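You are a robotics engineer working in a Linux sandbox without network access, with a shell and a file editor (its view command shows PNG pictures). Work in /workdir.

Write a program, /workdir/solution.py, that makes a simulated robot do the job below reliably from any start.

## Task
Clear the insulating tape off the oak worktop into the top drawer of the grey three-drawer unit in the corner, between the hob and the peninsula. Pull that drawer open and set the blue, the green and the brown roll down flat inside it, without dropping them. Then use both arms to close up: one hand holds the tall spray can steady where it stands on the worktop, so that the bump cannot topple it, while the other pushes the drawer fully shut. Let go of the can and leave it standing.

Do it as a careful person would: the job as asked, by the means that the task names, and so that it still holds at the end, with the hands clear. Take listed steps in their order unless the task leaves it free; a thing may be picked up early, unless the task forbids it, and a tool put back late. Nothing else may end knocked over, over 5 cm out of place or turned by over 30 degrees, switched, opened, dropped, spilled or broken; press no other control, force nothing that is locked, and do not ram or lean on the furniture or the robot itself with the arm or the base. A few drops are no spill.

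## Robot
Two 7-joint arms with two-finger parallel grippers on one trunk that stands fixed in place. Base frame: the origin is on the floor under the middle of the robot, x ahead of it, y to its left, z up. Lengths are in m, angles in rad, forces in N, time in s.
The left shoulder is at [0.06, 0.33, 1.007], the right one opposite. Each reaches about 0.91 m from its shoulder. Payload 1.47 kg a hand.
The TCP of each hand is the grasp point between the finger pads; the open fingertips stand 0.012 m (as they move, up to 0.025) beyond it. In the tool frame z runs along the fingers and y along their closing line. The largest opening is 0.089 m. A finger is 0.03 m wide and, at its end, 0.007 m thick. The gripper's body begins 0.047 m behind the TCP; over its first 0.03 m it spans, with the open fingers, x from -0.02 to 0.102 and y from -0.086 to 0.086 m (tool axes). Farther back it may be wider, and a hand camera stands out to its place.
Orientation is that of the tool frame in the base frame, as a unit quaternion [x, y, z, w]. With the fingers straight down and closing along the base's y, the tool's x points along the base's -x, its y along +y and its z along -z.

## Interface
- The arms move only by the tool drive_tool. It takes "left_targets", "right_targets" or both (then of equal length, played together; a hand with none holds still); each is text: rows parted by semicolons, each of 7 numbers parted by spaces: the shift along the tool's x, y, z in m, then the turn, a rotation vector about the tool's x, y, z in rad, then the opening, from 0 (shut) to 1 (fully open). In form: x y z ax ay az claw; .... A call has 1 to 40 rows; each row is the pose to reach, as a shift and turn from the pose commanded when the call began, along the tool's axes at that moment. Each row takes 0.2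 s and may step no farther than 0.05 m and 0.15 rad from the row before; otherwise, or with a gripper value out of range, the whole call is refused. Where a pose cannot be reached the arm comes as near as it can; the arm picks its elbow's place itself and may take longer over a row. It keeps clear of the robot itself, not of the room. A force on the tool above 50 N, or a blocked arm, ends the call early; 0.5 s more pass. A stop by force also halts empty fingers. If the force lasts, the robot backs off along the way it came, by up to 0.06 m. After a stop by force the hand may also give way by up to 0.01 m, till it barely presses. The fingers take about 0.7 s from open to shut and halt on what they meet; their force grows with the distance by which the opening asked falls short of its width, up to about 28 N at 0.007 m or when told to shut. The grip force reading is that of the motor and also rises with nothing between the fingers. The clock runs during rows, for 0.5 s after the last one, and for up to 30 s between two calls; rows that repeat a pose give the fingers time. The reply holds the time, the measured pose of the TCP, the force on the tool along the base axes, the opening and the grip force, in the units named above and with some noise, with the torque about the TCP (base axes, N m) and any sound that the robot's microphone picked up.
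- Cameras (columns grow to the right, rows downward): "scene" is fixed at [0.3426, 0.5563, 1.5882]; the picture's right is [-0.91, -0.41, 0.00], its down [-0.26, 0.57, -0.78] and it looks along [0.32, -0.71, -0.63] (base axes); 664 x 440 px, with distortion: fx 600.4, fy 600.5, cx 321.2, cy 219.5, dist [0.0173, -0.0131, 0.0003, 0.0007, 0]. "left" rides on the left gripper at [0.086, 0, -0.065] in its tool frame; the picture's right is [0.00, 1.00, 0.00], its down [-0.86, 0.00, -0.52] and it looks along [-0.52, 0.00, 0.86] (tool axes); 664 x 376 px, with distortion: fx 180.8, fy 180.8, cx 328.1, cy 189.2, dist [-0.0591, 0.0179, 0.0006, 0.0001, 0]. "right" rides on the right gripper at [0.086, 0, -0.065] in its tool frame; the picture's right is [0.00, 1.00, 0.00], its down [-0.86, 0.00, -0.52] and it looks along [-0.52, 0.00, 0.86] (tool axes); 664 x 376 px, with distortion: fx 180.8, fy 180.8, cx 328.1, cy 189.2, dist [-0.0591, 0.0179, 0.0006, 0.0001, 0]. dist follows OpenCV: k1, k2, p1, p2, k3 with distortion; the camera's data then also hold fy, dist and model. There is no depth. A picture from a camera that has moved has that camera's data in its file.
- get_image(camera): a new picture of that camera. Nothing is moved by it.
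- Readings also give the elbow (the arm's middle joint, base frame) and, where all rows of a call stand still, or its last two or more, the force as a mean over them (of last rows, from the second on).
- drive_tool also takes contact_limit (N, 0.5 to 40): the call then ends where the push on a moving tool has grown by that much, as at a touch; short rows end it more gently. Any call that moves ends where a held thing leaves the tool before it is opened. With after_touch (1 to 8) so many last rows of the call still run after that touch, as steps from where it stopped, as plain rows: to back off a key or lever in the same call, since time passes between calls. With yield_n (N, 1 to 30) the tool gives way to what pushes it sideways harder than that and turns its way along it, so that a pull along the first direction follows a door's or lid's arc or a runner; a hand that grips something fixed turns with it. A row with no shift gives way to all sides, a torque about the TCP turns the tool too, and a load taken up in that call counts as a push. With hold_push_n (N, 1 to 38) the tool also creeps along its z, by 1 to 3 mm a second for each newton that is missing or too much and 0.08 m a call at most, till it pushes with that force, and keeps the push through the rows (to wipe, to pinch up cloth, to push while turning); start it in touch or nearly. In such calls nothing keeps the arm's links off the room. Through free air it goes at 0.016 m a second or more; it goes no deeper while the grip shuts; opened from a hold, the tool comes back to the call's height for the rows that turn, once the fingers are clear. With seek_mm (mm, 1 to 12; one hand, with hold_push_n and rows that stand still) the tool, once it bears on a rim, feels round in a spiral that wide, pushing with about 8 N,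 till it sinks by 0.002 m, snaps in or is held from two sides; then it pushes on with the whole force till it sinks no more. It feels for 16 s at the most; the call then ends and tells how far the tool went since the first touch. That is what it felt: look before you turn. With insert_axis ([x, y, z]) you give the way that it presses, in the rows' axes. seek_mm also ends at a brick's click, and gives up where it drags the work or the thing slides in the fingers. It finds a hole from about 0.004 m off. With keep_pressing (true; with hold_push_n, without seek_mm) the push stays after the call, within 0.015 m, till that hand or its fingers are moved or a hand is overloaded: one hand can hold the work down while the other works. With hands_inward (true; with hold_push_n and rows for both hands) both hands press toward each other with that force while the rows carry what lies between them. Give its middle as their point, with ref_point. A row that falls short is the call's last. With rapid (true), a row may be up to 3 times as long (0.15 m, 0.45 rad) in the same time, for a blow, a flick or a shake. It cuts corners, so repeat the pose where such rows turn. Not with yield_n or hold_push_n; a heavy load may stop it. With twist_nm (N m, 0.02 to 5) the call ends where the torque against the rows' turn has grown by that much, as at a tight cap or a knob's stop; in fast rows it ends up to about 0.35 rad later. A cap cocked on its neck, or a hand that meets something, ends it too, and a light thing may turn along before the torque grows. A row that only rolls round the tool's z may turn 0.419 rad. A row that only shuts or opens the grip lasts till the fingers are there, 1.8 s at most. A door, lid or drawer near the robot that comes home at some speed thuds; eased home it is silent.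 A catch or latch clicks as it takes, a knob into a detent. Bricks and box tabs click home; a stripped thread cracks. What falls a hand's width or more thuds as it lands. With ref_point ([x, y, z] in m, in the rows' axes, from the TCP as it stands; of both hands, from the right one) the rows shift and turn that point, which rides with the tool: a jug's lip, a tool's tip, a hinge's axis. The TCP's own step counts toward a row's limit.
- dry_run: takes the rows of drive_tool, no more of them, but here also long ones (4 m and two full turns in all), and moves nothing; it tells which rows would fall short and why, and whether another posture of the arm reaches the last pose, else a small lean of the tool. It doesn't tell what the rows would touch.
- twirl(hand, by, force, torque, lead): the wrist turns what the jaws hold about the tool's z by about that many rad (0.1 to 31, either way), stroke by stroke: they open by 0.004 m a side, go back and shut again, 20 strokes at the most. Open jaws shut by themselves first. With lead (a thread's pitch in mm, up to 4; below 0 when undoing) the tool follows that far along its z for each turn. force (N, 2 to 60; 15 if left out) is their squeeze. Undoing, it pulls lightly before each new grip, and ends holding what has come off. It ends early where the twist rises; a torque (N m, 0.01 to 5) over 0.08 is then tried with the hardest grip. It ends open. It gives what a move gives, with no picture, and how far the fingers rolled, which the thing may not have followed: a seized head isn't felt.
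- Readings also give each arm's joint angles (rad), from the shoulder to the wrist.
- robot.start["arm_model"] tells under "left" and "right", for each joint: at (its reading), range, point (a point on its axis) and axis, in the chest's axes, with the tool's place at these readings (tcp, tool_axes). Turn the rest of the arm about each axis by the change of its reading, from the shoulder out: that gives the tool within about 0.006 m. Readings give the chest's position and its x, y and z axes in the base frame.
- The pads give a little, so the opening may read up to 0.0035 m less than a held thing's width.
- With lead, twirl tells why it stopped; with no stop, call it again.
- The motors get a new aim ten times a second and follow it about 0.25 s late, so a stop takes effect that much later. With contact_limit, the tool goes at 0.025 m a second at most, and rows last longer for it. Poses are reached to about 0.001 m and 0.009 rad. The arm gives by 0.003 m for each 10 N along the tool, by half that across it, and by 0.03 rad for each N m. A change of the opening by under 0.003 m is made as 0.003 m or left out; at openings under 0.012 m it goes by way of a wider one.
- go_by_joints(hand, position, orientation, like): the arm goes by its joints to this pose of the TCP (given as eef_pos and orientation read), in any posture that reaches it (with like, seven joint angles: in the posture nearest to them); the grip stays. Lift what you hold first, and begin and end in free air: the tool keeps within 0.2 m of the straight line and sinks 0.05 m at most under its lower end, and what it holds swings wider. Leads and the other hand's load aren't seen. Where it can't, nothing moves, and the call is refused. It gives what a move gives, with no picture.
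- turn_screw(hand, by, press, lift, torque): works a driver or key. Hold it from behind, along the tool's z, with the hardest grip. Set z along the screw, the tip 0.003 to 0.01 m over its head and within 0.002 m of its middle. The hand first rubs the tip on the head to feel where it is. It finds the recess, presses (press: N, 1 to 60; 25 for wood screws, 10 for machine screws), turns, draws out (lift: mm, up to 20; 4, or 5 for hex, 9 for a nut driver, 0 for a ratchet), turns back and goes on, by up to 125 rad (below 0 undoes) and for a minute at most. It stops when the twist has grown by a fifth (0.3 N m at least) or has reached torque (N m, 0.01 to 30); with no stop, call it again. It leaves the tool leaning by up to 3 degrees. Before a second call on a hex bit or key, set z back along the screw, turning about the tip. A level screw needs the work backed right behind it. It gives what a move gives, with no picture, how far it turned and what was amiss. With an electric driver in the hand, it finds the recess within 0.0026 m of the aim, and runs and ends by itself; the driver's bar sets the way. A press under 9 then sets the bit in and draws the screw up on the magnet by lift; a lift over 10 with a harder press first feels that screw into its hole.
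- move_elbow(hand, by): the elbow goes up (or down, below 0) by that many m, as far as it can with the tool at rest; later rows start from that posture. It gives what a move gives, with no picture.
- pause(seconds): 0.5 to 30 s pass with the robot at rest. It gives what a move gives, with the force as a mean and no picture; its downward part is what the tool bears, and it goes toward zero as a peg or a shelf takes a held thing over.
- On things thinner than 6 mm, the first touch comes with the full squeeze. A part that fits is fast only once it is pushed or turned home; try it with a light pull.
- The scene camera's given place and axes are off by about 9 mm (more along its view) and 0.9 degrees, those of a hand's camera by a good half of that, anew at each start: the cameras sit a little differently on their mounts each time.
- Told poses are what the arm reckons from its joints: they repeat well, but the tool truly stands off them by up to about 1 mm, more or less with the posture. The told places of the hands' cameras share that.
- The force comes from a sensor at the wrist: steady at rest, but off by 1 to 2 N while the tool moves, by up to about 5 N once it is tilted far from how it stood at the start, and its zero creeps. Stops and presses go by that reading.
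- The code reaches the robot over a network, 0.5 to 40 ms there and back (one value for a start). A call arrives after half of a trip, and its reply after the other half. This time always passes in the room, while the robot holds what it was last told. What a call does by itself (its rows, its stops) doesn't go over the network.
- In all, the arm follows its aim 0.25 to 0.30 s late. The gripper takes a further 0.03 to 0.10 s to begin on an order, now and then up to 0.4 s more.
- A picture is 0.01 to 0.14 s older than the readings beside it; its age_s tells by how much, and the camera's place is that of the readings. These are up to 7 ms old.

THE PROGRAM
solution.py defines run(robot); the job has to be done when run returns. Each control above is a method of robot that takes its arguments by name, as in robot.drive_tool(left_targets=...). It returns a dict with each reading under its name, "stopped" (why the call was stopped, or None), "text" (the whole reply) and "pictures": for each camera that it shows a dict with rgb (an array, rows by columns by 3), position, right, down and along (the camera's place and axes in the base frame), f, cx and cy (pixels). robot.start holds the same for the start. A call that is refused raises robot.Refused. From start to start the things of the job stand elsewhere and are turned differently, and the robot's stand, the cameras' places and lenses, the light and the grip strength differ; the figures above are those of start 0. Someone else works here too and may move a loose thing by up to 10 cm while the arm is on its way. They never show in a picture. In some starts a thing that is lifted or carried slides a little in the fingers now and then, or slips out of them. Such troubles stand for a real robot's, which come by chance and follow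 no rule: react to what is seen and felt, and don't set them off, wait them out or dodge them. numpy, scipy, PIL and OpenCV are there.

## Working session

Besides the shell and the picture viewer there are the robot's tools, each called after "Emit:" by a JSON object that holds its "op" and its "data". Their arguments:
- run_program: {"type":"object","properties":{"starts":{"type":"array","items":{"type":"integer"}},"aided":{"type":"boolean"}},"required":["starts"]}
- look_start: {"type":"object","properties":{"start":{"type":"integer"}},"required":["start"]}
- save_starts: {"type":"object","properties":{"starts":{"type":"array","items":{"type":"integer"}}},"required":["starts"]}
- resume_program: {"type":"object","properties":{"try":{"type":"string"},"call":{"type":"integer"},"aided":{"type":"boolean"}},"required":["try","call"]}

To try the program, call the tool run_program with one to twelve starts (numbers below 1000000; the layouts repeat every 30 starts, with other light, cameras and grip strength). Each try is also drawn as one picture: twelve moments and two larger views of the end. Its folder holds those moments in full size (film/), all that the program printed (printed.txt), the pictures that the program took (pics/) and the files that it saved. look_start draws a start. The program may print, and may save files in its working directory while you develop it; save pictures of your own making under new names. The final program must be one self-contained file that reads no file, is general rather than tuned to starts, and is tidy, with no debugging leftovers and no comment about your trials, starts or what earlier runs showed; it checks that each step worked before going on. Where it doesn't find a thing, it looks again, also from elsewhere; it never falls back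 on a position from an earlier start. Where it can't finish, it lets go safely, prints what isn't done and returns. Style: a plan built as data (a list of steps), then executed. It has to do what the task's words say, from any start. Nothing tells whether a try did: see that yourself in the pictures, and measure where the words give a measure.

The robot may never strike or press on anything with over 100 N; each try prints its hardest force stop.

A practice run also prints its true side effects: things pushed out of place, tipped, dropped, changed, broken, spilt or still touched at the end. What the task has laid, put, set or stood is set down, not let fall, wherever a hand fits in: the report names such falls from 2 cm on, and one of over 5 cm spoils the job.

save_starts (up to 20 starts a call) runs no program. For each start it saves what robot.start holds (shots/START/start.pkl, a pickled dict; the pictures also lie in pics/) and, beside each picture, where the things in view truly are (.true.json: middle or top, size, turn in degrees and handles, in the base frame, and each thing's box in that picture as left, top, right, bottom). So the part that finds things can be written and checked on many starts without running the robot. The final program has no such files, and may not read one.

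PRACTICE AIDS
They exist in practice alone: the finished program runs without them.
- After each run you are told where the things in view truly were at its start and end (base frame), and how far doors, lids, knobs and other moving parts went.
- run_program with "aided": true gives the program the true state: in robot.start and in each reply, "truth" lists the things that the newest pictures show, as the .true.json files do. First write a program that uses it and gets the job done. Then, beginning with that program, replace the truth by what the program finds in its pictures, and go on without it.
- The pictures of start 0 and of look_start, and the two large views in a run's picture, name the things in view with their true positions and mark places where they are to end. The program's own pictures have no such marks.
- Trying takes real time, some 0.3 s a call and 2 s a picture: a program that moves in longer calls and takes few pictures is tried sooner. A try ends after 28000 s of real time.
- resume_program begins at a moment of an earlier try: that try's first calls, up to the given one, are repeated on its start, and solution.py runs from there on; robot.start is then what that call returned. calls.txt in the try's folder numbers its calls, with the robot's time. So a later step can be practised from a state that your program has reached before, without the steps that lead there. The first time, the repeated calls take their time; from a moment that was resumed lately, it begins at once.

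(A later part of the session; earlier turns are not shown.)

```bash
cd /workdir && ls && wc -l p*.py dbg.py && cat mk.sh && cat p1_model.py
```

```text
base.py
dbg.py
ds.py
fake.py
ff.sh
hops.py
hops2.py
kin0.py
m1.py
m2.py
m3.py
m4.py
m5.py
mk.sh
mont.py
old
p1_model.py
p2_motion.py
p3_truth.py
p3_vision.py
p4_job.py
pics
pm.py
replay.py
rp.py
rr.sh
rs.py
runs
shots
solution.py
start0
summ.py
t1.py
t2.py
t3.py
t4.py
t5.py
t6.py
t7.py
t8.py
t_can.py
t_counter.py
t_f.py
util.py
v
vt.py
  305 p1_model.py
  252 p2_motion.py
   43 p3_truth.py
  435 p3_vision.py
  611 p4_job.py
    9 pm.py
   35 dbg.py
 1690 total
#!/bin/bash
# mk.sh truth|vision : debug build
(cat p1_model.py dbg.py p2_motion.py p3_$1.py; echo 'RECORD(Eyes)'; cat p4_job.py) > solution.py; python -c "import solution"
"""Clear three rolls of insulating tape into the corner drawer and shut it, steadying the spray can.

Every motion is first rehearsed on a model of the arm and the room; every place comes from the
cameras or from touch. Places on the counter are given as (in, left, up) from the knob of the
shut drawer: "in" points at the wall, "left" along the worktop toward the hob.
"""
from collections import namedtuple

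import cv2
import numpy as np
from scipy import optimize
from scipy.sparse.csgraph import dijkstra
from scipy.spatial.transform import Rotation

HANDS = ("left", "right")
OTHER = {"left": "right", "right": "left"}
CAMERAS = (*HANDS, "scene")
ROLLS = ("blue", "green", "brown")
TITLES = {"can": "spray can", **{name: name + " roll" for name in ROLLS}}
UP = np.array([0.0, 0.0, 1.0])
FULL_OPENING = 0.0889
HAND_CAMERA = np.array([0.086, 0.0, -0.065])

# Sizes of the furniture and the things, in metres.
WORKTOP_TOP, WORKTOP_UNDERSIDE, WORKTOP_EDGE, WORKTOP_DEPTH = 0.910, 0.870, 0.006, 0.60
PENINSULA_EDGE, HOB_EDGE = -0.32, 0.41
KNOB_HEIGHT, KNOB_RADIUS = 0.779, 0.017
PANEL_FACE, PANEL_BACK, PANEL_TOP, PANEL_HALF_WIDTH = 0.029, 0.052, 0.868, 0.272
DRAWER_FLOOR, DRAWER_RIM, DRAWER_FRONT, DRAWER_HALF_WIDTH = 0.728, 0.826, 0.062, 0.222
ROLL_RADIUS, ROLL_HOLE, ROLL_HEIGHT = 0.031, 0.016, 0.019
CAN_RADIUS, CAN_HEIGHT, CAN_LID = 0.033, 0.199, 0.147

# Boxes (name, low corner, high corner) in counter coordinates; the drawer's ride with it.
FIXED_BOXES = [
    ("worktop", (WORKTOP_EDGE, -1.0, WORKTOP_UNDERSIDE), (0.7, 2.0, WORKTOP_TOP)),
    ("hob", (0.05, HOB_EDGE, WORKTOP_UNDERSIDE), (0.56, 1.0, WORKTOP_TOP + 0.012)),
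    ("peninsula", (-2.0, -1.2, 0.0), (0.7, PENINSULA_EDGE + 0.005, WORKTOP_TOP)),
    ("peninsula knobs", (-0.75, -1.2, 0.74), (-0.35, PENINSULA_EDGE + 0.025, 0.84)),
    ("left cupboards", (PANEL_FACE, 0.25, 0.0), (0.7, 2.0, WORKTOP_UNDERSIDE)),
    ("left knobs", (-0.01, 0.48, 0.0), (0.7, 2.0, 0.83)),
    ("corner post", (PANEL_FACE, -0.4, 0.0), (0.7, -0.25, WORKTOP_UNDERSIDE)),
    ("lower drawers", (PANEL_FACE, -0.3, 0.0), (0.7, 0.3, 0.69)),
    ("lower knobs", (-0.01, -0.02, 0.0), (0.7, 0.02, 0.63)),
    ("wall", (WORKTOP_DEPTH, -2.0, 0.0), (1.0, 2.0, 3.0)),
    ("wall cupboards", (0.26, -1.0, 1.345), (1.0, 2.0, 3.0)),
]
UNSEEN_CAN = ("unseen can", (WORKTOP_EDGE, -1.0, WORKTOP_TOP), (0.7, 2.0, WORKTOP_TOP + CAN_HEIGHT))
DRAWER_BOXES = [
    ("knob", (-0.008, -KNOB_RADIUS, KNOB_HEIGHT - KNOB_RADIUS),
     (PANEL_FACE, KNOB_RADIUS, KNOB_HEIGHT + KNOB_RADIUS)),
    ("panel", (PANEL_FACE, -PANEL_HALF_WIDTH, 0.69), (PANEL_BACK, PANEL_HALF_WIDTH, PANEL_TOP)),
    ("front wall", (PANEL_BACK - 0.006, -0.255, 0.70), (DRAWER_FRONT, 0.255, DRAWER_RIM)),
    ("left wall", (PANEL_BACK, DRAWER_HALF_WIDTH, 0.70), (0.52, 0.255, DRAWER_RIM)),
    ("right wall", (PANEL_BACK, -0.255, 0.70), (0.52, -DRAWER_HALF_WIDTH, DRAWER_RIM)),
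    ("floor", (PANEL_BACK, -0.255, 0.69), (0.52, 0.255, DRAWER_FLOOR)),
]
# The robot's own stand, in the base frame.
PLATE_FRONT, PLATE_HALF_WIDTH = 0.162, 0.465
STAND_BOXES = [
    ("plate", (-0.14, -PLATE_HALF_WIDTH, 0.0), (PLATE_FRONT, PLATE_HALF_WIDTH, 0.742)),
    ("mast", (-0.14, -0.04, 0.0), (-0.06, 0.04, 2.0)),
]

# Balls (link, x, y, z, radius) that cover the upright right arm, from its shoulder.
ARM_BALLS = np.array([
    (0, 0, 0, -0.235, 0.066), (0, 0, 0, -0.15, 0.055), (0, 0, 0, -0.08, 0.058),
    (1, 0, 0.045, 0, 0.072), (1, 0, -0.045, 0, 0.072),
    (2, 0, 0.04, 0.09, 0.066), (2, 0, -0.04, 0.09, 0.066), (2, 0, 0, 0.16, 0.052),
    (3, 0.02, 0, 0.23, 0.054), (3, 0.0525, 0.015, 0.293, 0.060), (3, 0.0525, -0.055, 0.293, 0.064),
    (4, 0.015, -0.065, 0.335, 0.056), (4, -0.025, -0.06, 0.37, 0.055), (4, -0.025, 0, 0.37, 0.052),
    (4, -0.025, 0, 0.42, 0.047), (4, -0.025, 0, 0.46, 0.047),
    (5, -0.025, -0.01, 0.50, 0.046), (5, -0.025, -0.04, 0.535, 0.043), (5, -0.025, -0.053, 0.57, 0.041),
    (5, -0.025, -0.053, 0.60, 0.041), (5, -0.025, -0.048, 0.6355, 0.045),
    (6, -0.025, -0.015, 0.6355, 0.043), (6, -0.025, 0.015, 0.6355, 0.045), (6, -0.06, 0.005, 0.63, 0.047),
    (6, -0.101, 0, 0.625, 0.047), (6, -0.101, 0, 0.665, 0.043), (6, -0.101, 0, 0.70, 0.043),
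    (6, -0.06, 0, 0.672, 0.036), (7, -0.101, 0.044, 0.72, 0.020),
])
# Balls (x, y, z, radius) in the tool frame that cover the gripper's body and its camera.
PALM_BALLS = np.array(
    [(0, y, -0.066, 0.022) for y in (-0.032, -0.011, 0.011, 0.032)]
    + [(x, y, -0.056, 0.011) for x in (-0.011, 0.011) for y in (-0.042, 0.042)]
    + [(0, y, -0.09, 0.030) for y in (-0.023, 0, 0.023)]
    + [(0, -0.012, -0.12, 0.038), (0, 0.012, -0.12, 0.038), (0, 0, -0.15, 0.042)]
    + [(-0.054, y, z, 0.009) for y in (-0.009, 0.009) for z in (-0.087, -0.115)]
    + [(-0.045, 0, -0.101, 0.018), (0.088, 0, -0.072, 0.025), (0.06, 0, -0.095, 0.014)])
ARM_MARGIN, PALM_MARGIN, FINGER_MARGIN = 0.010, 0.004, 0.002
AMPLE = 0.03  # room beyond the margins that counts as plenty

# A straight move of the tool; p, R, width and out (the drawer's travel) hold one entry per
# candidate. touch names what the fingers, and the roll held at this tool-frame pose, may touch.
Leg = namedtuple("Leg", "p R width touch out held", defaults=((), None, None))
# An upright cylinder in the base frame, and the distance to keep from it.
Post = namedtuple("Post", "xy radius bottom top margin")


class Trouble(Exception):
    """A step could not be done."""


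def attitude(heading, tilt, roll=0.0):
    """Tool axes for fingers that lean from straight down toward a heading; roll 0 has the camera on top."""
    angles = np.stack(np.broadcast_arrays(heading, np.pi - np.asarray(tilt), np.pi + np.asarray(roll)), -1)
    return Rotation.from_euler("ZYZ", angles).as_matrix()


def level(heading):
    """The level unit vector of a heading."""
    return np.stack([np.cos(heading), np.sin(heading), np.zeros_like(heading)], -1)


def about_up(angle):
    """The turn about the vertical by an angle."""
    return Rotation.from_rotvec(np.asarray(angle)[..., None] * UP).as_matrix()


def length(vectors):
    return np.linalg.norm(vectors, axis=-1)


def turn_between(R0, R1):
    """The rotation vector, in base axes, that takes R0 to R1."""
    return Rotation.from_matrix(R1 @ np.swapaxes(R0, -1, -2)).as_rotvec()


def fingertip(width):
    """How far the fingertips stand beyond the TCP at an opening."""
    return np.sqrt(0.055 ** 2 - (np.asarray(width) / 2 - 0.009) ** 2) - 0.030


def tip_reach(width, R, direction):
    """How far the foremost corner of a fingertip lies from the TCP along a direction."""
    along = direction @ R
    return (0.015 * np.abs(along[..., 0]) + (np.asarray(width) / 2 + 0.007) * np.abs(along[..., 1])
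            + fingertip(width) * along[..., 2])


def finger_balls(width):
    """Balls (x, y, z, radius) that cover both fingers, one set per opening."""
    half, tip = width / 2, fingertip(width)
    knuckle = 0.041 + 0.74 * half
    one = [(x, half + 0.0035, tip - 0.0035, 0.004) for x in (-0.0115, 0, 0.0115)]
    one += [(x, half + 0.005, tip - 0.016, 0.007) for x in (-0.009, 0.009)]
    one += [(x, half + 0.007, tip - 0.031, 0.009) for x in (-0.007, 0.007)]
    one += [(0, half + 0.008, tip - 0.047, 0.014), (0, (half + knuckle) / 2 + 0.004, tip - 0.062, 0.013),
            (0, knuckle, -0.040 - 0.78 * half, 0.013), (0, knuckle / 2 + 0.022, -0.064 - 0.48 * half, 0.011)]
    balls = np.stack([np.stack(np.broadcast_arrays(*ball), -1) for ball in one], -2)
    return np.concatenate([balls, balls * (1, -1, 1, 1)], -2)


def hand_balls(p, R, width, held=None):
    """Centres, padded radii and a mask of the parts that grip, for a batch of tool poses."""
    count = len(p)
    parts = [np.broadcast_to(PALM_BALLS + (0, 0, 0, PALM_MARGIN), (count,) + PALM_BALLS.shape)]
    fingers = finger_balls(np.broadcast_to(width, count).astype(float)) + (0, 0, 0, FINGER_MARGIN)
    parts.append(fingers)
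    if held is not None:
        middle, axes = held
        rim = middle + (ROLL_RADIUS - 0.009) * level(np.arange(12) * np.pi / 6) @ axes.T
        parts.append(np.broadcast_to(np.c_[rim, np.full(12, 0.0095 + FINGER_MARGIN)], (count, 12, 4)))
    balls = np.concatenate(parts, 1)
    centres = p[:, None] + balls[..., :3] @ np.swapaxes(R, 1, 2)
    return centres, balls[0, :, 3], np.arange(balls.shape[1]) >= len(PALM_BALLS)


def ball_gap(centres, radii, others, other_radii):
    """The least gap between two sets of balls, for each entry of a batch."""
    a, b = centres.astype(np.float32), others.astype(np.float32)
    square = (a * a).sum(-1)[..., None] + (b * b).sum(-1)[..., None, :] - 2 * a @ np.swapaxes(b, -1, -2)
    gaps = np.sqrt(np.maximum(square, 0)) - (radii[:, None] + other_radii).astype(np.float32)
    return gaps.min((-1, -2))


class Arm:
    """Kinematics of one arm, for batches of joint angles."""

    def __init__(self, start, hand):
        model = start["arm_model"][hand]
        chest, origin = np.array(start["chest axes"]).T, np.array(start["chest position"])
        self.limits = np.array(model["range"])
        self.side = 1.0 if hand == "left" else -1.0
        self.set_axes(np.array(model["point"]) @ chest.T + origin, np.array(model["axis"]) @ chest.T)
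        self.tool_p = chest @ model["tcp"] + origin
        self.tool_R = Rotation.from_matrix(chest @ np.array(model["tool_axes"]).T).as_matrix()
        # Restate the model for the upright arm, so that joint readings can be used as they are.
        upright = self.links(-np.array([model["at"]]))
        tool_p, tool_R = self.tool(upright)
        points, axes = self.joints(upright)
        self.tool_p, self.tool_R = tool_p[0], tool_R[0]
        self.set_axes(points[0], axes[0])
        self.shoulder = self.points[0]
        self.ball_links = ARM_BALLS[:, 0].astype(int)
        self.ball_places = self.shoulder + ARM_BALLS[:, 1:4] * (1, -self.side, 1)

    def set_axes(self, points, axes):
        self.points, self.axes = points, axes / length(axes)[:, None]
        self.cross = np.cross(np.eye(3), self.axes[:, None])

    def links(self, q):
        """The turn and shift of each link, from the base to the hand."""
        sin, cos = np.sin(q)[..., None, None], np.cos(q)[..., None, None]
        own = np.eye(3) + sin * self.cross + (1 - cos) * (self.cross @ self.cross)
        own_shift = self.points[..., None] - own @ self.points[..., None]
        turns, shifts = [np.broadcast_to(np.eye(3), (len(q), 3, 3))], [np.zeros((len(q), 3, 1))]
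        for joint in range(7):
            shifts.append(shifts[-1] + turns[-1] @ own_shift[:, joint])
            turns.append(turns[-1] @ own[:, joint])
        return np.stack(turns, 1), np.stack(shifts, 1)[..., 0]

    def tool(self, links):
        turns, shifts = links
        return turns[:, 7] @ self.tool_p + shifts[:, 7], turns[:, 7] @ self.tool_R

    def joints(self, links):
        turns, shifts = links[0][:, :7], links[1][:, :7]
        return np.einsum("njab,jb->nja", turns, self.points) + shifts, np.einsum("njab,jb->nja", turns, self.axes)

    def pose(self, q):
        return self.tool(self.links(q))

    def step(self, q, p, R, damping):
        """One least joint move toward the poses, as the robot makes it, and the miss before that move."""
        links = self.links(q)
        (now_p, now_R), (points, axes) = self.tool(links), self.joints(links)
        jacobian = np.concatenate([np.cross(axes, now_p[:, None] - points), 0.3 * axes], -1)
        miss = np.concatenate([p - now_p, 0.3 * turn_between(now_R, R)], -1)
        pull = np.linalg.solve(np.swapaxes(jacobian, 1, 2) @ jacobian + damping * np.eye(6), miss[..., None])
        move = (jacobian @ pull)[..., 0]
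        return q + move / np.maximum(1, np.abs(move).max(1, keepdims=True) / 0.5), length(miss)

    def solve(self, p, R, rng):
        """A random elbow-up posture for each pose, and whether it reaches that pose."""
        low, high = (-1.0, -0.7, -1.3, 0.8, -2.8, -1.0, -2.8), (1.0, 1.2, 1.3, 2.6, 2.8, 2.0, 2.8)
        q = rng.uniform(low, high, (len(p), 7))
        q[:, 0] -= self.side * np.arctan2(p[:, 1] - self.shoulder[1], p[:, 0] - self.shoulder[0])
        for damping in np.geomspace(1e-2, 1e-5, 30):
            q, miss = self.step(q, p, R, damping)
            q = (q + np.pi) % (2 * np.pi) - np.pi
            q[:, 3] = np.clip(np.abs(q[:, 3]), 0.5, 3.1)
        return q, (miss < 5e-4) & (self.slack(q) > 0)

    def slack(self, q):
        """How far a posture stays from the joint limits and from the stretched arm."""
        return np.minimum(np.minimum(q - self.limits[:, 0], self.limits[:, 1] - q).min(-1) - 0.10, q[..., 3] - 0.58)

    def balls(self, q, width, held=None):
        """Centres, padded radii and a mask of the parts that grip: the arm's balls, then the hand's."""
        turns, shifts = links = self.links(q)
        arm = np.einsum("nsab,sb->nsa", turns[:, self.ball_links], self.ball_places) + shifts[:, self.ball_links]
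        centres, radii, grips = hand_balls(*self.tool(links), width, held)
        return (np.concatenate([arm, centres], 1), np.r_[ARM_BALLS[:, 4] + ARM_MARGIN, radii],
                np.r_[np.zeros(len(ARM_BALLS), bool), grips])

    def self_gap(self, centres, radii):
        """The least gap between far and near parts of the arm itself."""
        link = np.r_[self.ball_links, np.full(len(radii) - len(ARM_BALLS), 8)]
        pairs = ((link >= 6, link <= 2, 0.0), ((link == 4) | (link == 5), link <= 1, 0.015),
                 (link == 8, (link == 3) | (link == 4), 0.0))
        return np.min([ball_gap(centres[:, a], radii[a], centres[:, b], radii[b]) + spare
                       for a, b, spare in pairs], 0)


class Room:
    """Where the counter, its drawer and the loose things are believed to be."""

    def __init__(self, origin, heading):
        self.place(origin, heading)
        self.out = 0.0   # how far the drawer stands out
        self.posts = {}  # loose things by name

    def place(self, origin, heading):
        self.origin, self.heading = np.array([origin[0], origin[1], 0.0]), heading
        self.axes = about_up(heading)
        self.inward = self.axes[:, 0]

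    def point(self, inward, left, up):
        return self.origin + np.stack(np.broadcast_arrays(inward, left, up), -1) @ self.axes.T

    def local(self, p):
        return (p - self.origin) @ self.axes

    def gap(self, centres, radii, grips, touch=(), out=None):
        """The least gap between the balls and the room (at most AMPLE), for each entry of a batch."""
        out = np.broadcast_to(self.out if out is None else out, len(centres))
        local = self.local(centres)
        fixed = FIXED_BOXES if "can" in self.posts else FIXED_BOXES + [UNSEEN_CAN]
        least = np.full(len(centres), AMPLE)
        for points, boxes, posts in ((centres, STAND_BOXES, self.posts), (local, fixed, {}),
                                     (local + out[:, None, None] * (1, 0, 0), DRAWER_BOXES, {})):
            points = points.astype(np.float32)
            low, high = points.min(0), points.max(0)
            solids = [(name, np.array(a), np.array(b), 0.0, 0.0) for name, a, b in boxes]
            solids += [(name, np.r_[post.xy, post.bottom], np.r_[post.xy, post.top], post.radius, post.margin)
                       for name, post in posts.items()]
            for name, a, b, radius, margin in solids:
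                near = length(np.maximum(0, np.maximum(a - high, low - b))) < radii + radius + margin + AMPLE
                if name in touch:
                    near &= ~grips
                    margin = 0.0
                if near.any():
                    beyond = np.maximum(0, np.maximum(a - points[:, near], points[:, near] - b))
                    aside = np.maximum(0, np.hypot(beyond[..., 0], beyond[..., 1]) - radius)
                    least = np.minimum(least, (np.hypot(aside, beyond[..., 2]) - radii[near]).min(1) - margin)
        return least
```

```bash
cd /workdir && cat p2_motion.py
```

```text
# A rehearsed motion: the posture it begins in, its legs, the posture it ends in, its cost and its sequel.
Option = namedtuple("Option", "hand q legs q_end cost then", defaults=(None,))
JOINT_SWEEP = np.array([0.8, 0.8, 0.5, 0.6, 0.3, 0.3, 0.12])  # about how far the arm moves per radian
FREE_AIR = 0.08  # the robot may choose a joint move's posture itself, so such moves keep this far from the room


def select(leg, index):
    """The leg of some candidates out of a batch."""
    def part(value, dims):
        return value[index] if np.ndim(value) > dims else value
    return leg._replace(p=part(leg.p, 1), R=part(leg.R, 2), width=part(leg.width, 0), out=part(leg.out, 0))


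def tightness(gap):
    """The cost of passing close to something."""
    return 2.0 * (1 - gap / AMPLE) ** 3


class Body:
    """The robot with its latest readings: rehearses motions on the model and makes them."""

    def __init__(self, robot):
        self.robot, self.state, self.room = robot, dict(robot.start), None
        self.arms = {hand: Arm(robot.start, hand) for hand in HANDS}
        self.aims = {hand: self.pose(hand) for hand in HANDS}
        self.openings = {hand: self.width(hand) for hand in HANDS}
        self.held = dict.fromkeys(HANDS)
        self.rng = np.random.default_rng(0)

    def q(self, hand):
        return np.array(self.state[hand + "_joint angles"])

    def pose(self, hand):
        return np.array(self.state[hand + "_eef_pos"]), Rotation.from_quat(self.state[hand + "_orientation"]).as_matrix()

    def width(self, hand):
        return float(np.clip(self.state[hand + "_opening"], 0, FULL_OPENING))

    def holds(self, hand, radius):
        """Whether the fingers, told to shut, stand on something round of this size."""
        return -0.008 < self.width(hand) - 2 * radius < 0.005

    def nearest_hands(self, place):
        return sorted(HANDS, key=lambda hand: length(self.arms[hand].shoulder[:2] - place[:2]))

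    def balls(self, hand):
        centres, radii, _ = self.arms[hand].balls(self.q(hand)[None], self.width(hand), self.held[hand])
        return centres[0], radii

    # Rehearsing

    def gap(self, hand, q, width, touch=(), out=None, held=None, pad=0.0):
        """The least gap to the room, the arm itself and the other arm, for a batch of postures."""
        centres, radii, grips = self.arms[hand].balls(q, width, held)
        least = self.arms[hand].self_gap(centres, radii)
        centres, radii, grips = centres[:, 5:], radii[5:], grips[5:]
        others, other_radii = self.balls(OTHER[hand])
        beyond = np.maximum(0, np.maximum(centres.min((0, 1)) - others, others - centres.max((0, 1))))
        near = length(beyond) < other_radii + radii.max() + AMPLE
        if near.any():
            least = np.minimum(least, ball_gap(centres, radii, others[near], other_radii[near]) - 0.01)
        return np.minimum(least, self.room.gap(centres, radii + pad, grips, touch, out))

    def rehearse(self, hand, q, legs, spare=0.0):
        """Follow the legs from each posture: the least gap on each leg (below 0 if it fails) and the end postures."""
        arm, q = self.arms[hand], q.copy()
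        gaps, out = np.full((len(q), len(legs)), -1.0), np.full(len(q), self.room.out)
        alive = np.arange(len(q))
        for number, leg in enumerate(legs):
            leg, now, track = select(leg, alive), q[alive], []
            p0, R0 = arm.pose(now)
            shift, turn = leg.p - p0, turn_between(R0, leg.R)
            count = int(max(length(shift).max() / 0.012, length(turn).max() / 0.06)) + 1
            shares, smooth = np.arange(1, count + 1) / count, np.ones(len(now), bool)
            for share in shares:
                p, R, before = p0 + share * shift, Rotation.from_rotvec(share * turn).as_matrix() @ R0, now
                for _ in range(2):
                    now, miss = arm.step(now, p, R, 1e-5)
                smooth &= (miss < 0.004) & (np.abs(now - before).max(1) < 0.25)
                smooth &= arm.slack(now) > np.minimum(0, arm.slack(q[alive]) - 0.02)
                track.append(now)
            out_end = out[alive] if leg.out is None else leg.out
            outs = out[alive] + shares[:, None] * (out_end - out[alive])
            q[alive], out[alive] = now, out_end
            widths = np.broadcast_to(leg.width, outs.shape)
            if smooth.any():
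                along = self.gap(hand, np.array(track)[:, smooth].reshape(-1, 7), widths[:, smooth].ravel(),
                                 leg.touch, outs[:, smooth].ravel(), leg.held)
                gaps[alive[smooth], number] = along.reshape(count, -1).min(0) + spare
            alive = alive[gaps[alive, number] >= 0]
            if not len(alive):
                break
        return gaps, q

    def sift(self, hand, legs, cost):
        """The candidates whose corner poses are in reach and leave the hand clear, the best first."""
        index, cost, out = np.arange(len(cost)), np.array(cost, float), None
        for leg in legs:
            out = out if leg.out is None else leg.out
            leg = select(leg._replace(out=out), index)
            p, R = np.broadcast_to(leg.p, (len(index), 3)), np.broadcast_to(leg.R, (len(index), 3, 3))
            wrist = np.einsum("na,nab->nb", self.arms[hand].shoulder - p, R) + (0, 0, 0.247)
            gap = self.room.gap(*hand_balls(p, R, leg.width, leg.held), leg.touch, leg.out)
            cost[index] += tightness(gap) / len(legs)
            index = index[(gap >= 0) & (np.hypot(np.hypot(wrist[:, 0], wrist[:, 1]) - 0.076, wrist[:, 2]) < 0.6465)]
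            if not len(index):
                break
        return index[np.argsort(cost[index])]

    def options(self, hand, legs, cost, start=None, batch=300, batches=6):
        """Rehearse a batch of candidate motions and return those that work, the cheapest first.

        They begin in the posture start or, without one, in any posture at the first leg's pose.
        """
        arm, found = self.arms[hand], []
        order = self.sift(hand, legs, cost)
        if start is None and len(order):
            order = np.resize(order, max(len(order), 2 * batch))
        for first in range(0, min(len(order), batch * batches), batch):
            stride = max(1, len(order) // (batch * batches)) if first else 1
            index = order[first::stride][:batch]
            if start is None:
                entry = select(legs[0], index)
                q, reached = arm.solve(np.broadcast_to(entry.p, (len(index), 3)), entry.R, self.rng)
                q, index = q[reached], index[reached]
            else:
                q = np.tile(start, (len(index), 1))
            if not len(index):
                continue
            gaps, q_end = self.rehearse(hand, q, [select(leg, index) for leg in legs])
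            total = cost[index] + (tightness(gaps.min(1)) + tightness(gaps).mean(1)) / 2
            total += 0.25 * length((q - self.q(hand)) * JOINT_SWEEP) + 0.1 * length((q_end - q) * JOINT_SWEEP)
            total += 0.5 * (1 - np.minimum(0.3, np.minimum(arm.slack(q), arm.slack(q_end))) / 0.3) ** 2
            found += [Option(hand, q[k], [select(leg, index[k]) for leg in legs], q_end[k], total[k])
                      for k in np.flatnonzero(gaps.min(1) >= 0)]
            if len(found) >= 20:
                break
        return sorted(found, key=lambda option: option.cost)

    def way_out(self, hand, q, width, count=120):
        """The posture in free air, or nearest to that, which a straight move of the tool leads to from q."""
        arm, held = self.arms[hand], self.held[hand]
        (p,), (R,) = arm.pose(q[None])
        away = self.rng.normal(0, 0.6, (count, 3)) + UP - self.rng.uniform(0, 1, (count, 1)) * R[:, 2]
        shift = away / length(away)[:, None] * self.rng.uniform(0.03, 0.25, (count, 1))
        needed = min(0.008, self.gap(hand, q[None], width, held=held)[0] - 0.002)
        gaps, ends = self.rehearse(hand, np.tile(q, (count, 1)), [Leg(p + shift, R, width, held=held)], -needed)
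        ends = np.r_[[q], ends[gaps[:, 0] >= 0]]
        crowding = np.maximum(0, 0.01 - self.gap(hand, ends, width, held=held, pad=FREE_AIR))
        return ends[np.argmin(10 * crowding + length(arm.pose(ends)[0] - p))]

    def route(self, hand, start, goal, width):
        """Postures between which the joints can run straight from the start to the goal, or None."""
        arm, held, ends = self.arms[hand], self.held[hand], np.array([start, goal])

        def clear(a, b, pad):
            q = np.linspace(a, b, int(np.abs(b - a) @ JOINT_SWEEP / 0.025) + 2)
            away = np.abs(q[:, None] - ends) @ JOINT_SWEEP
            needed = np.minimum(0.008, (end_gaps - 0.002 + 0.05 * away).min(1))
            return (self.gap(hand, q, width, held=held, pad=pad) >= needed).all()

        for pad, spread in ((FREE_AIR - 0.02, 0.4), (0.03, 0.6), (0.01, 0.5), (0.0, 1.0)):
            end_gaps = self.gap(hand, ends, width, held=held, pad=pad)
            shares = np.clip(self.rng.uniform(-0.3, 1.3, (400, 1)), 0, 1)
            q = start + shares * (goal - start) + self.rng.normal(0, spread, (400, 7)) * self.rng.uniform(0.2, 1, (400, 1))
            q = np.r_[ends, q[(arm.slack(q) > 0) & (self.gap(hand, q, width, held=held, pad=pad) > 0.025)]]
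            weights = length((q[:, None] - q) * np.maximum(JOINT_SWEEP, 0.3)) ** 1.1 + 0.15
            checked = set()
            for _ in range(250):
                before, path = dijkstra(weights, indices=0, return_predecessors=True)[1], [1]
                while before[path[-1]] >= 0:
                    path.append(before[path[-1]])
                if path[-1] != 0:
                    break
                for a, b in zip(path, path[1:]):
                    if (a, b) not in checked and not clear(q[a], q[b], pad):
                        weights[a, b] = weights[b, a] = np.inf
                        break
                    checked.add((a, b))
                else:
                    LOGF(f"route pad {pad} ends {end_gaps.round(3)} nodes {len(path)}")
                    return list(q[path[::-1]])
        return None

    # Moving

    def note(self, reply, hand, aim=None):
        """Keep the readings, and the pose that the hand is now told to hold."""
        self.state.update(reply)
        p, R = self.pose(hand)
        if aim is not None and not reply["stopped"] and length(aim[0] - p) < 0.004:
            p, R = (p + aim[0]) / 2, Rotation.from_rotvec(turn_between(R, aim[1]) / 2).as_matrix() @ R
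        self.aims[hand] = (p, R)
        DBG(self, reply, hand, aim)
        return not reply["stopped"]

    def drive(self, hand, steps, aim, **feel):
        opening = np.clip(self.openings[hand] / FULL_OPENING, 0, 1)
        rows = ";".join(" ".join(f"{value:.5f}" for value in (*step, opening)) for step in steps)
        reply = self.robot.drive_tool(**{hand + "_targets": rows}, **feel)
        return self.note(reply, hand, None if "yield_n" in feel else aim)

    def line(self, hand, p, R=None, speed=0.12, **feel):
        """Move straight to a pose, easing in and out. False if the move was stopped."""
        p0, R0 = self.aims[hand]
        R = R0 if R is None else R
        step = np.r_[p - p0, turn_between(R0, R)].reshape(2, 3) @ R0
        count = int(min(39, max(length(step[0]) / speed, length(step[1]) / 0.45) / 0.2)) + 1
        shares = np.arange(1, count + 1) / count
        if "contact_limit" not in feel:
            shares -= 0.07 * np.sin(2 * np.pi * shares)
        return self.drive(hand, shares[:, None] * step.ravel(), (p, R), **feel)

    def grip(self, hand, width, rows=1, **feel):
        """Drive the fingers to an opening; returns the opening reached."""
        self.openings[hand] = width
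        self.drive(hand, np.zeros((rows, 6)), self.aims[hand], **feel)
        return self.width(hand)

    def hop(self, hand, goal, depth=0):
        """Run the joints straight to a posture, in parts short enough to keep the tool near a line."""
        arm = self.arms[hand]
        q = np.linspace(self.q(hand), goal, 11)
        p, R = arm.pose(q)
        bow, sag = length(p - np.linspace(p[0], p[-1], 11)).max(), min(p[0, 2], p[-1, 2]) - p[:, 2].min()
        if depth < 4 and (bow > 0.08 or sag > 0.025 or np.abs(q[-1] - q[0]).max() > 1.6):
            return self.hop(hand, q[5], depth + 1) and self.hop(hand, goal, depth + 1)
        LOGF(f"hop {hand} like {np.round(goal, 3).tolist()} bow {bow:.3f} sag {sag:.3f} self {arm.self_gap(*arm.balls(q, self.width(hand))[:2]).min():.3f}")
        try:
            reply = self.robot.go_by_joints(hand=hand, position=p[-1].tolist(), like=goal.tolist(),
                                            orientation=Rotation.from_matrix(R[-1]).as_quat().tolist())
        except self.robot.Refused as refusal:
            LOGF(f"hop refused {refusal}")
            return False
        if np.abs(np.array(reply[hand + "_joint angles"]) - goal).max() > 0.3: LOGF("HOP DEVIATED")
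        return self.note(reply, hand, (p[-1], R[-1])) and np.abs(self.q(hand) - goal).max() < 0.4

    def travel(self, hand, goal, width):
        """Go to a posture: straight out into free air, by the joints round whatever is in the way, and straight in."""
        arm, widest = self.arms[hand], max(width, self.width(hand))
        path = self.route(hand, *(self.way_out(hand, q, widest) for q in (self.q(hand), goal)), widest)
        if path is None:
            return False
        if self.held[hand] is None and abs(width - self.width(hand)) > 0.003:
            self.grip(hand, width)

        def slide(q):
            (p,), (R,) = arm.pose(q[None])
            return length(p - self.pose(hand)[0]) < 0.01 or self.line(hand, p, R)
        return (slide(path[0]) and all(np.abs(q - self.q(hand)).max() < 0.02 or self.hop(hand, q) for q in path[1:])
                and slide(goal))
```

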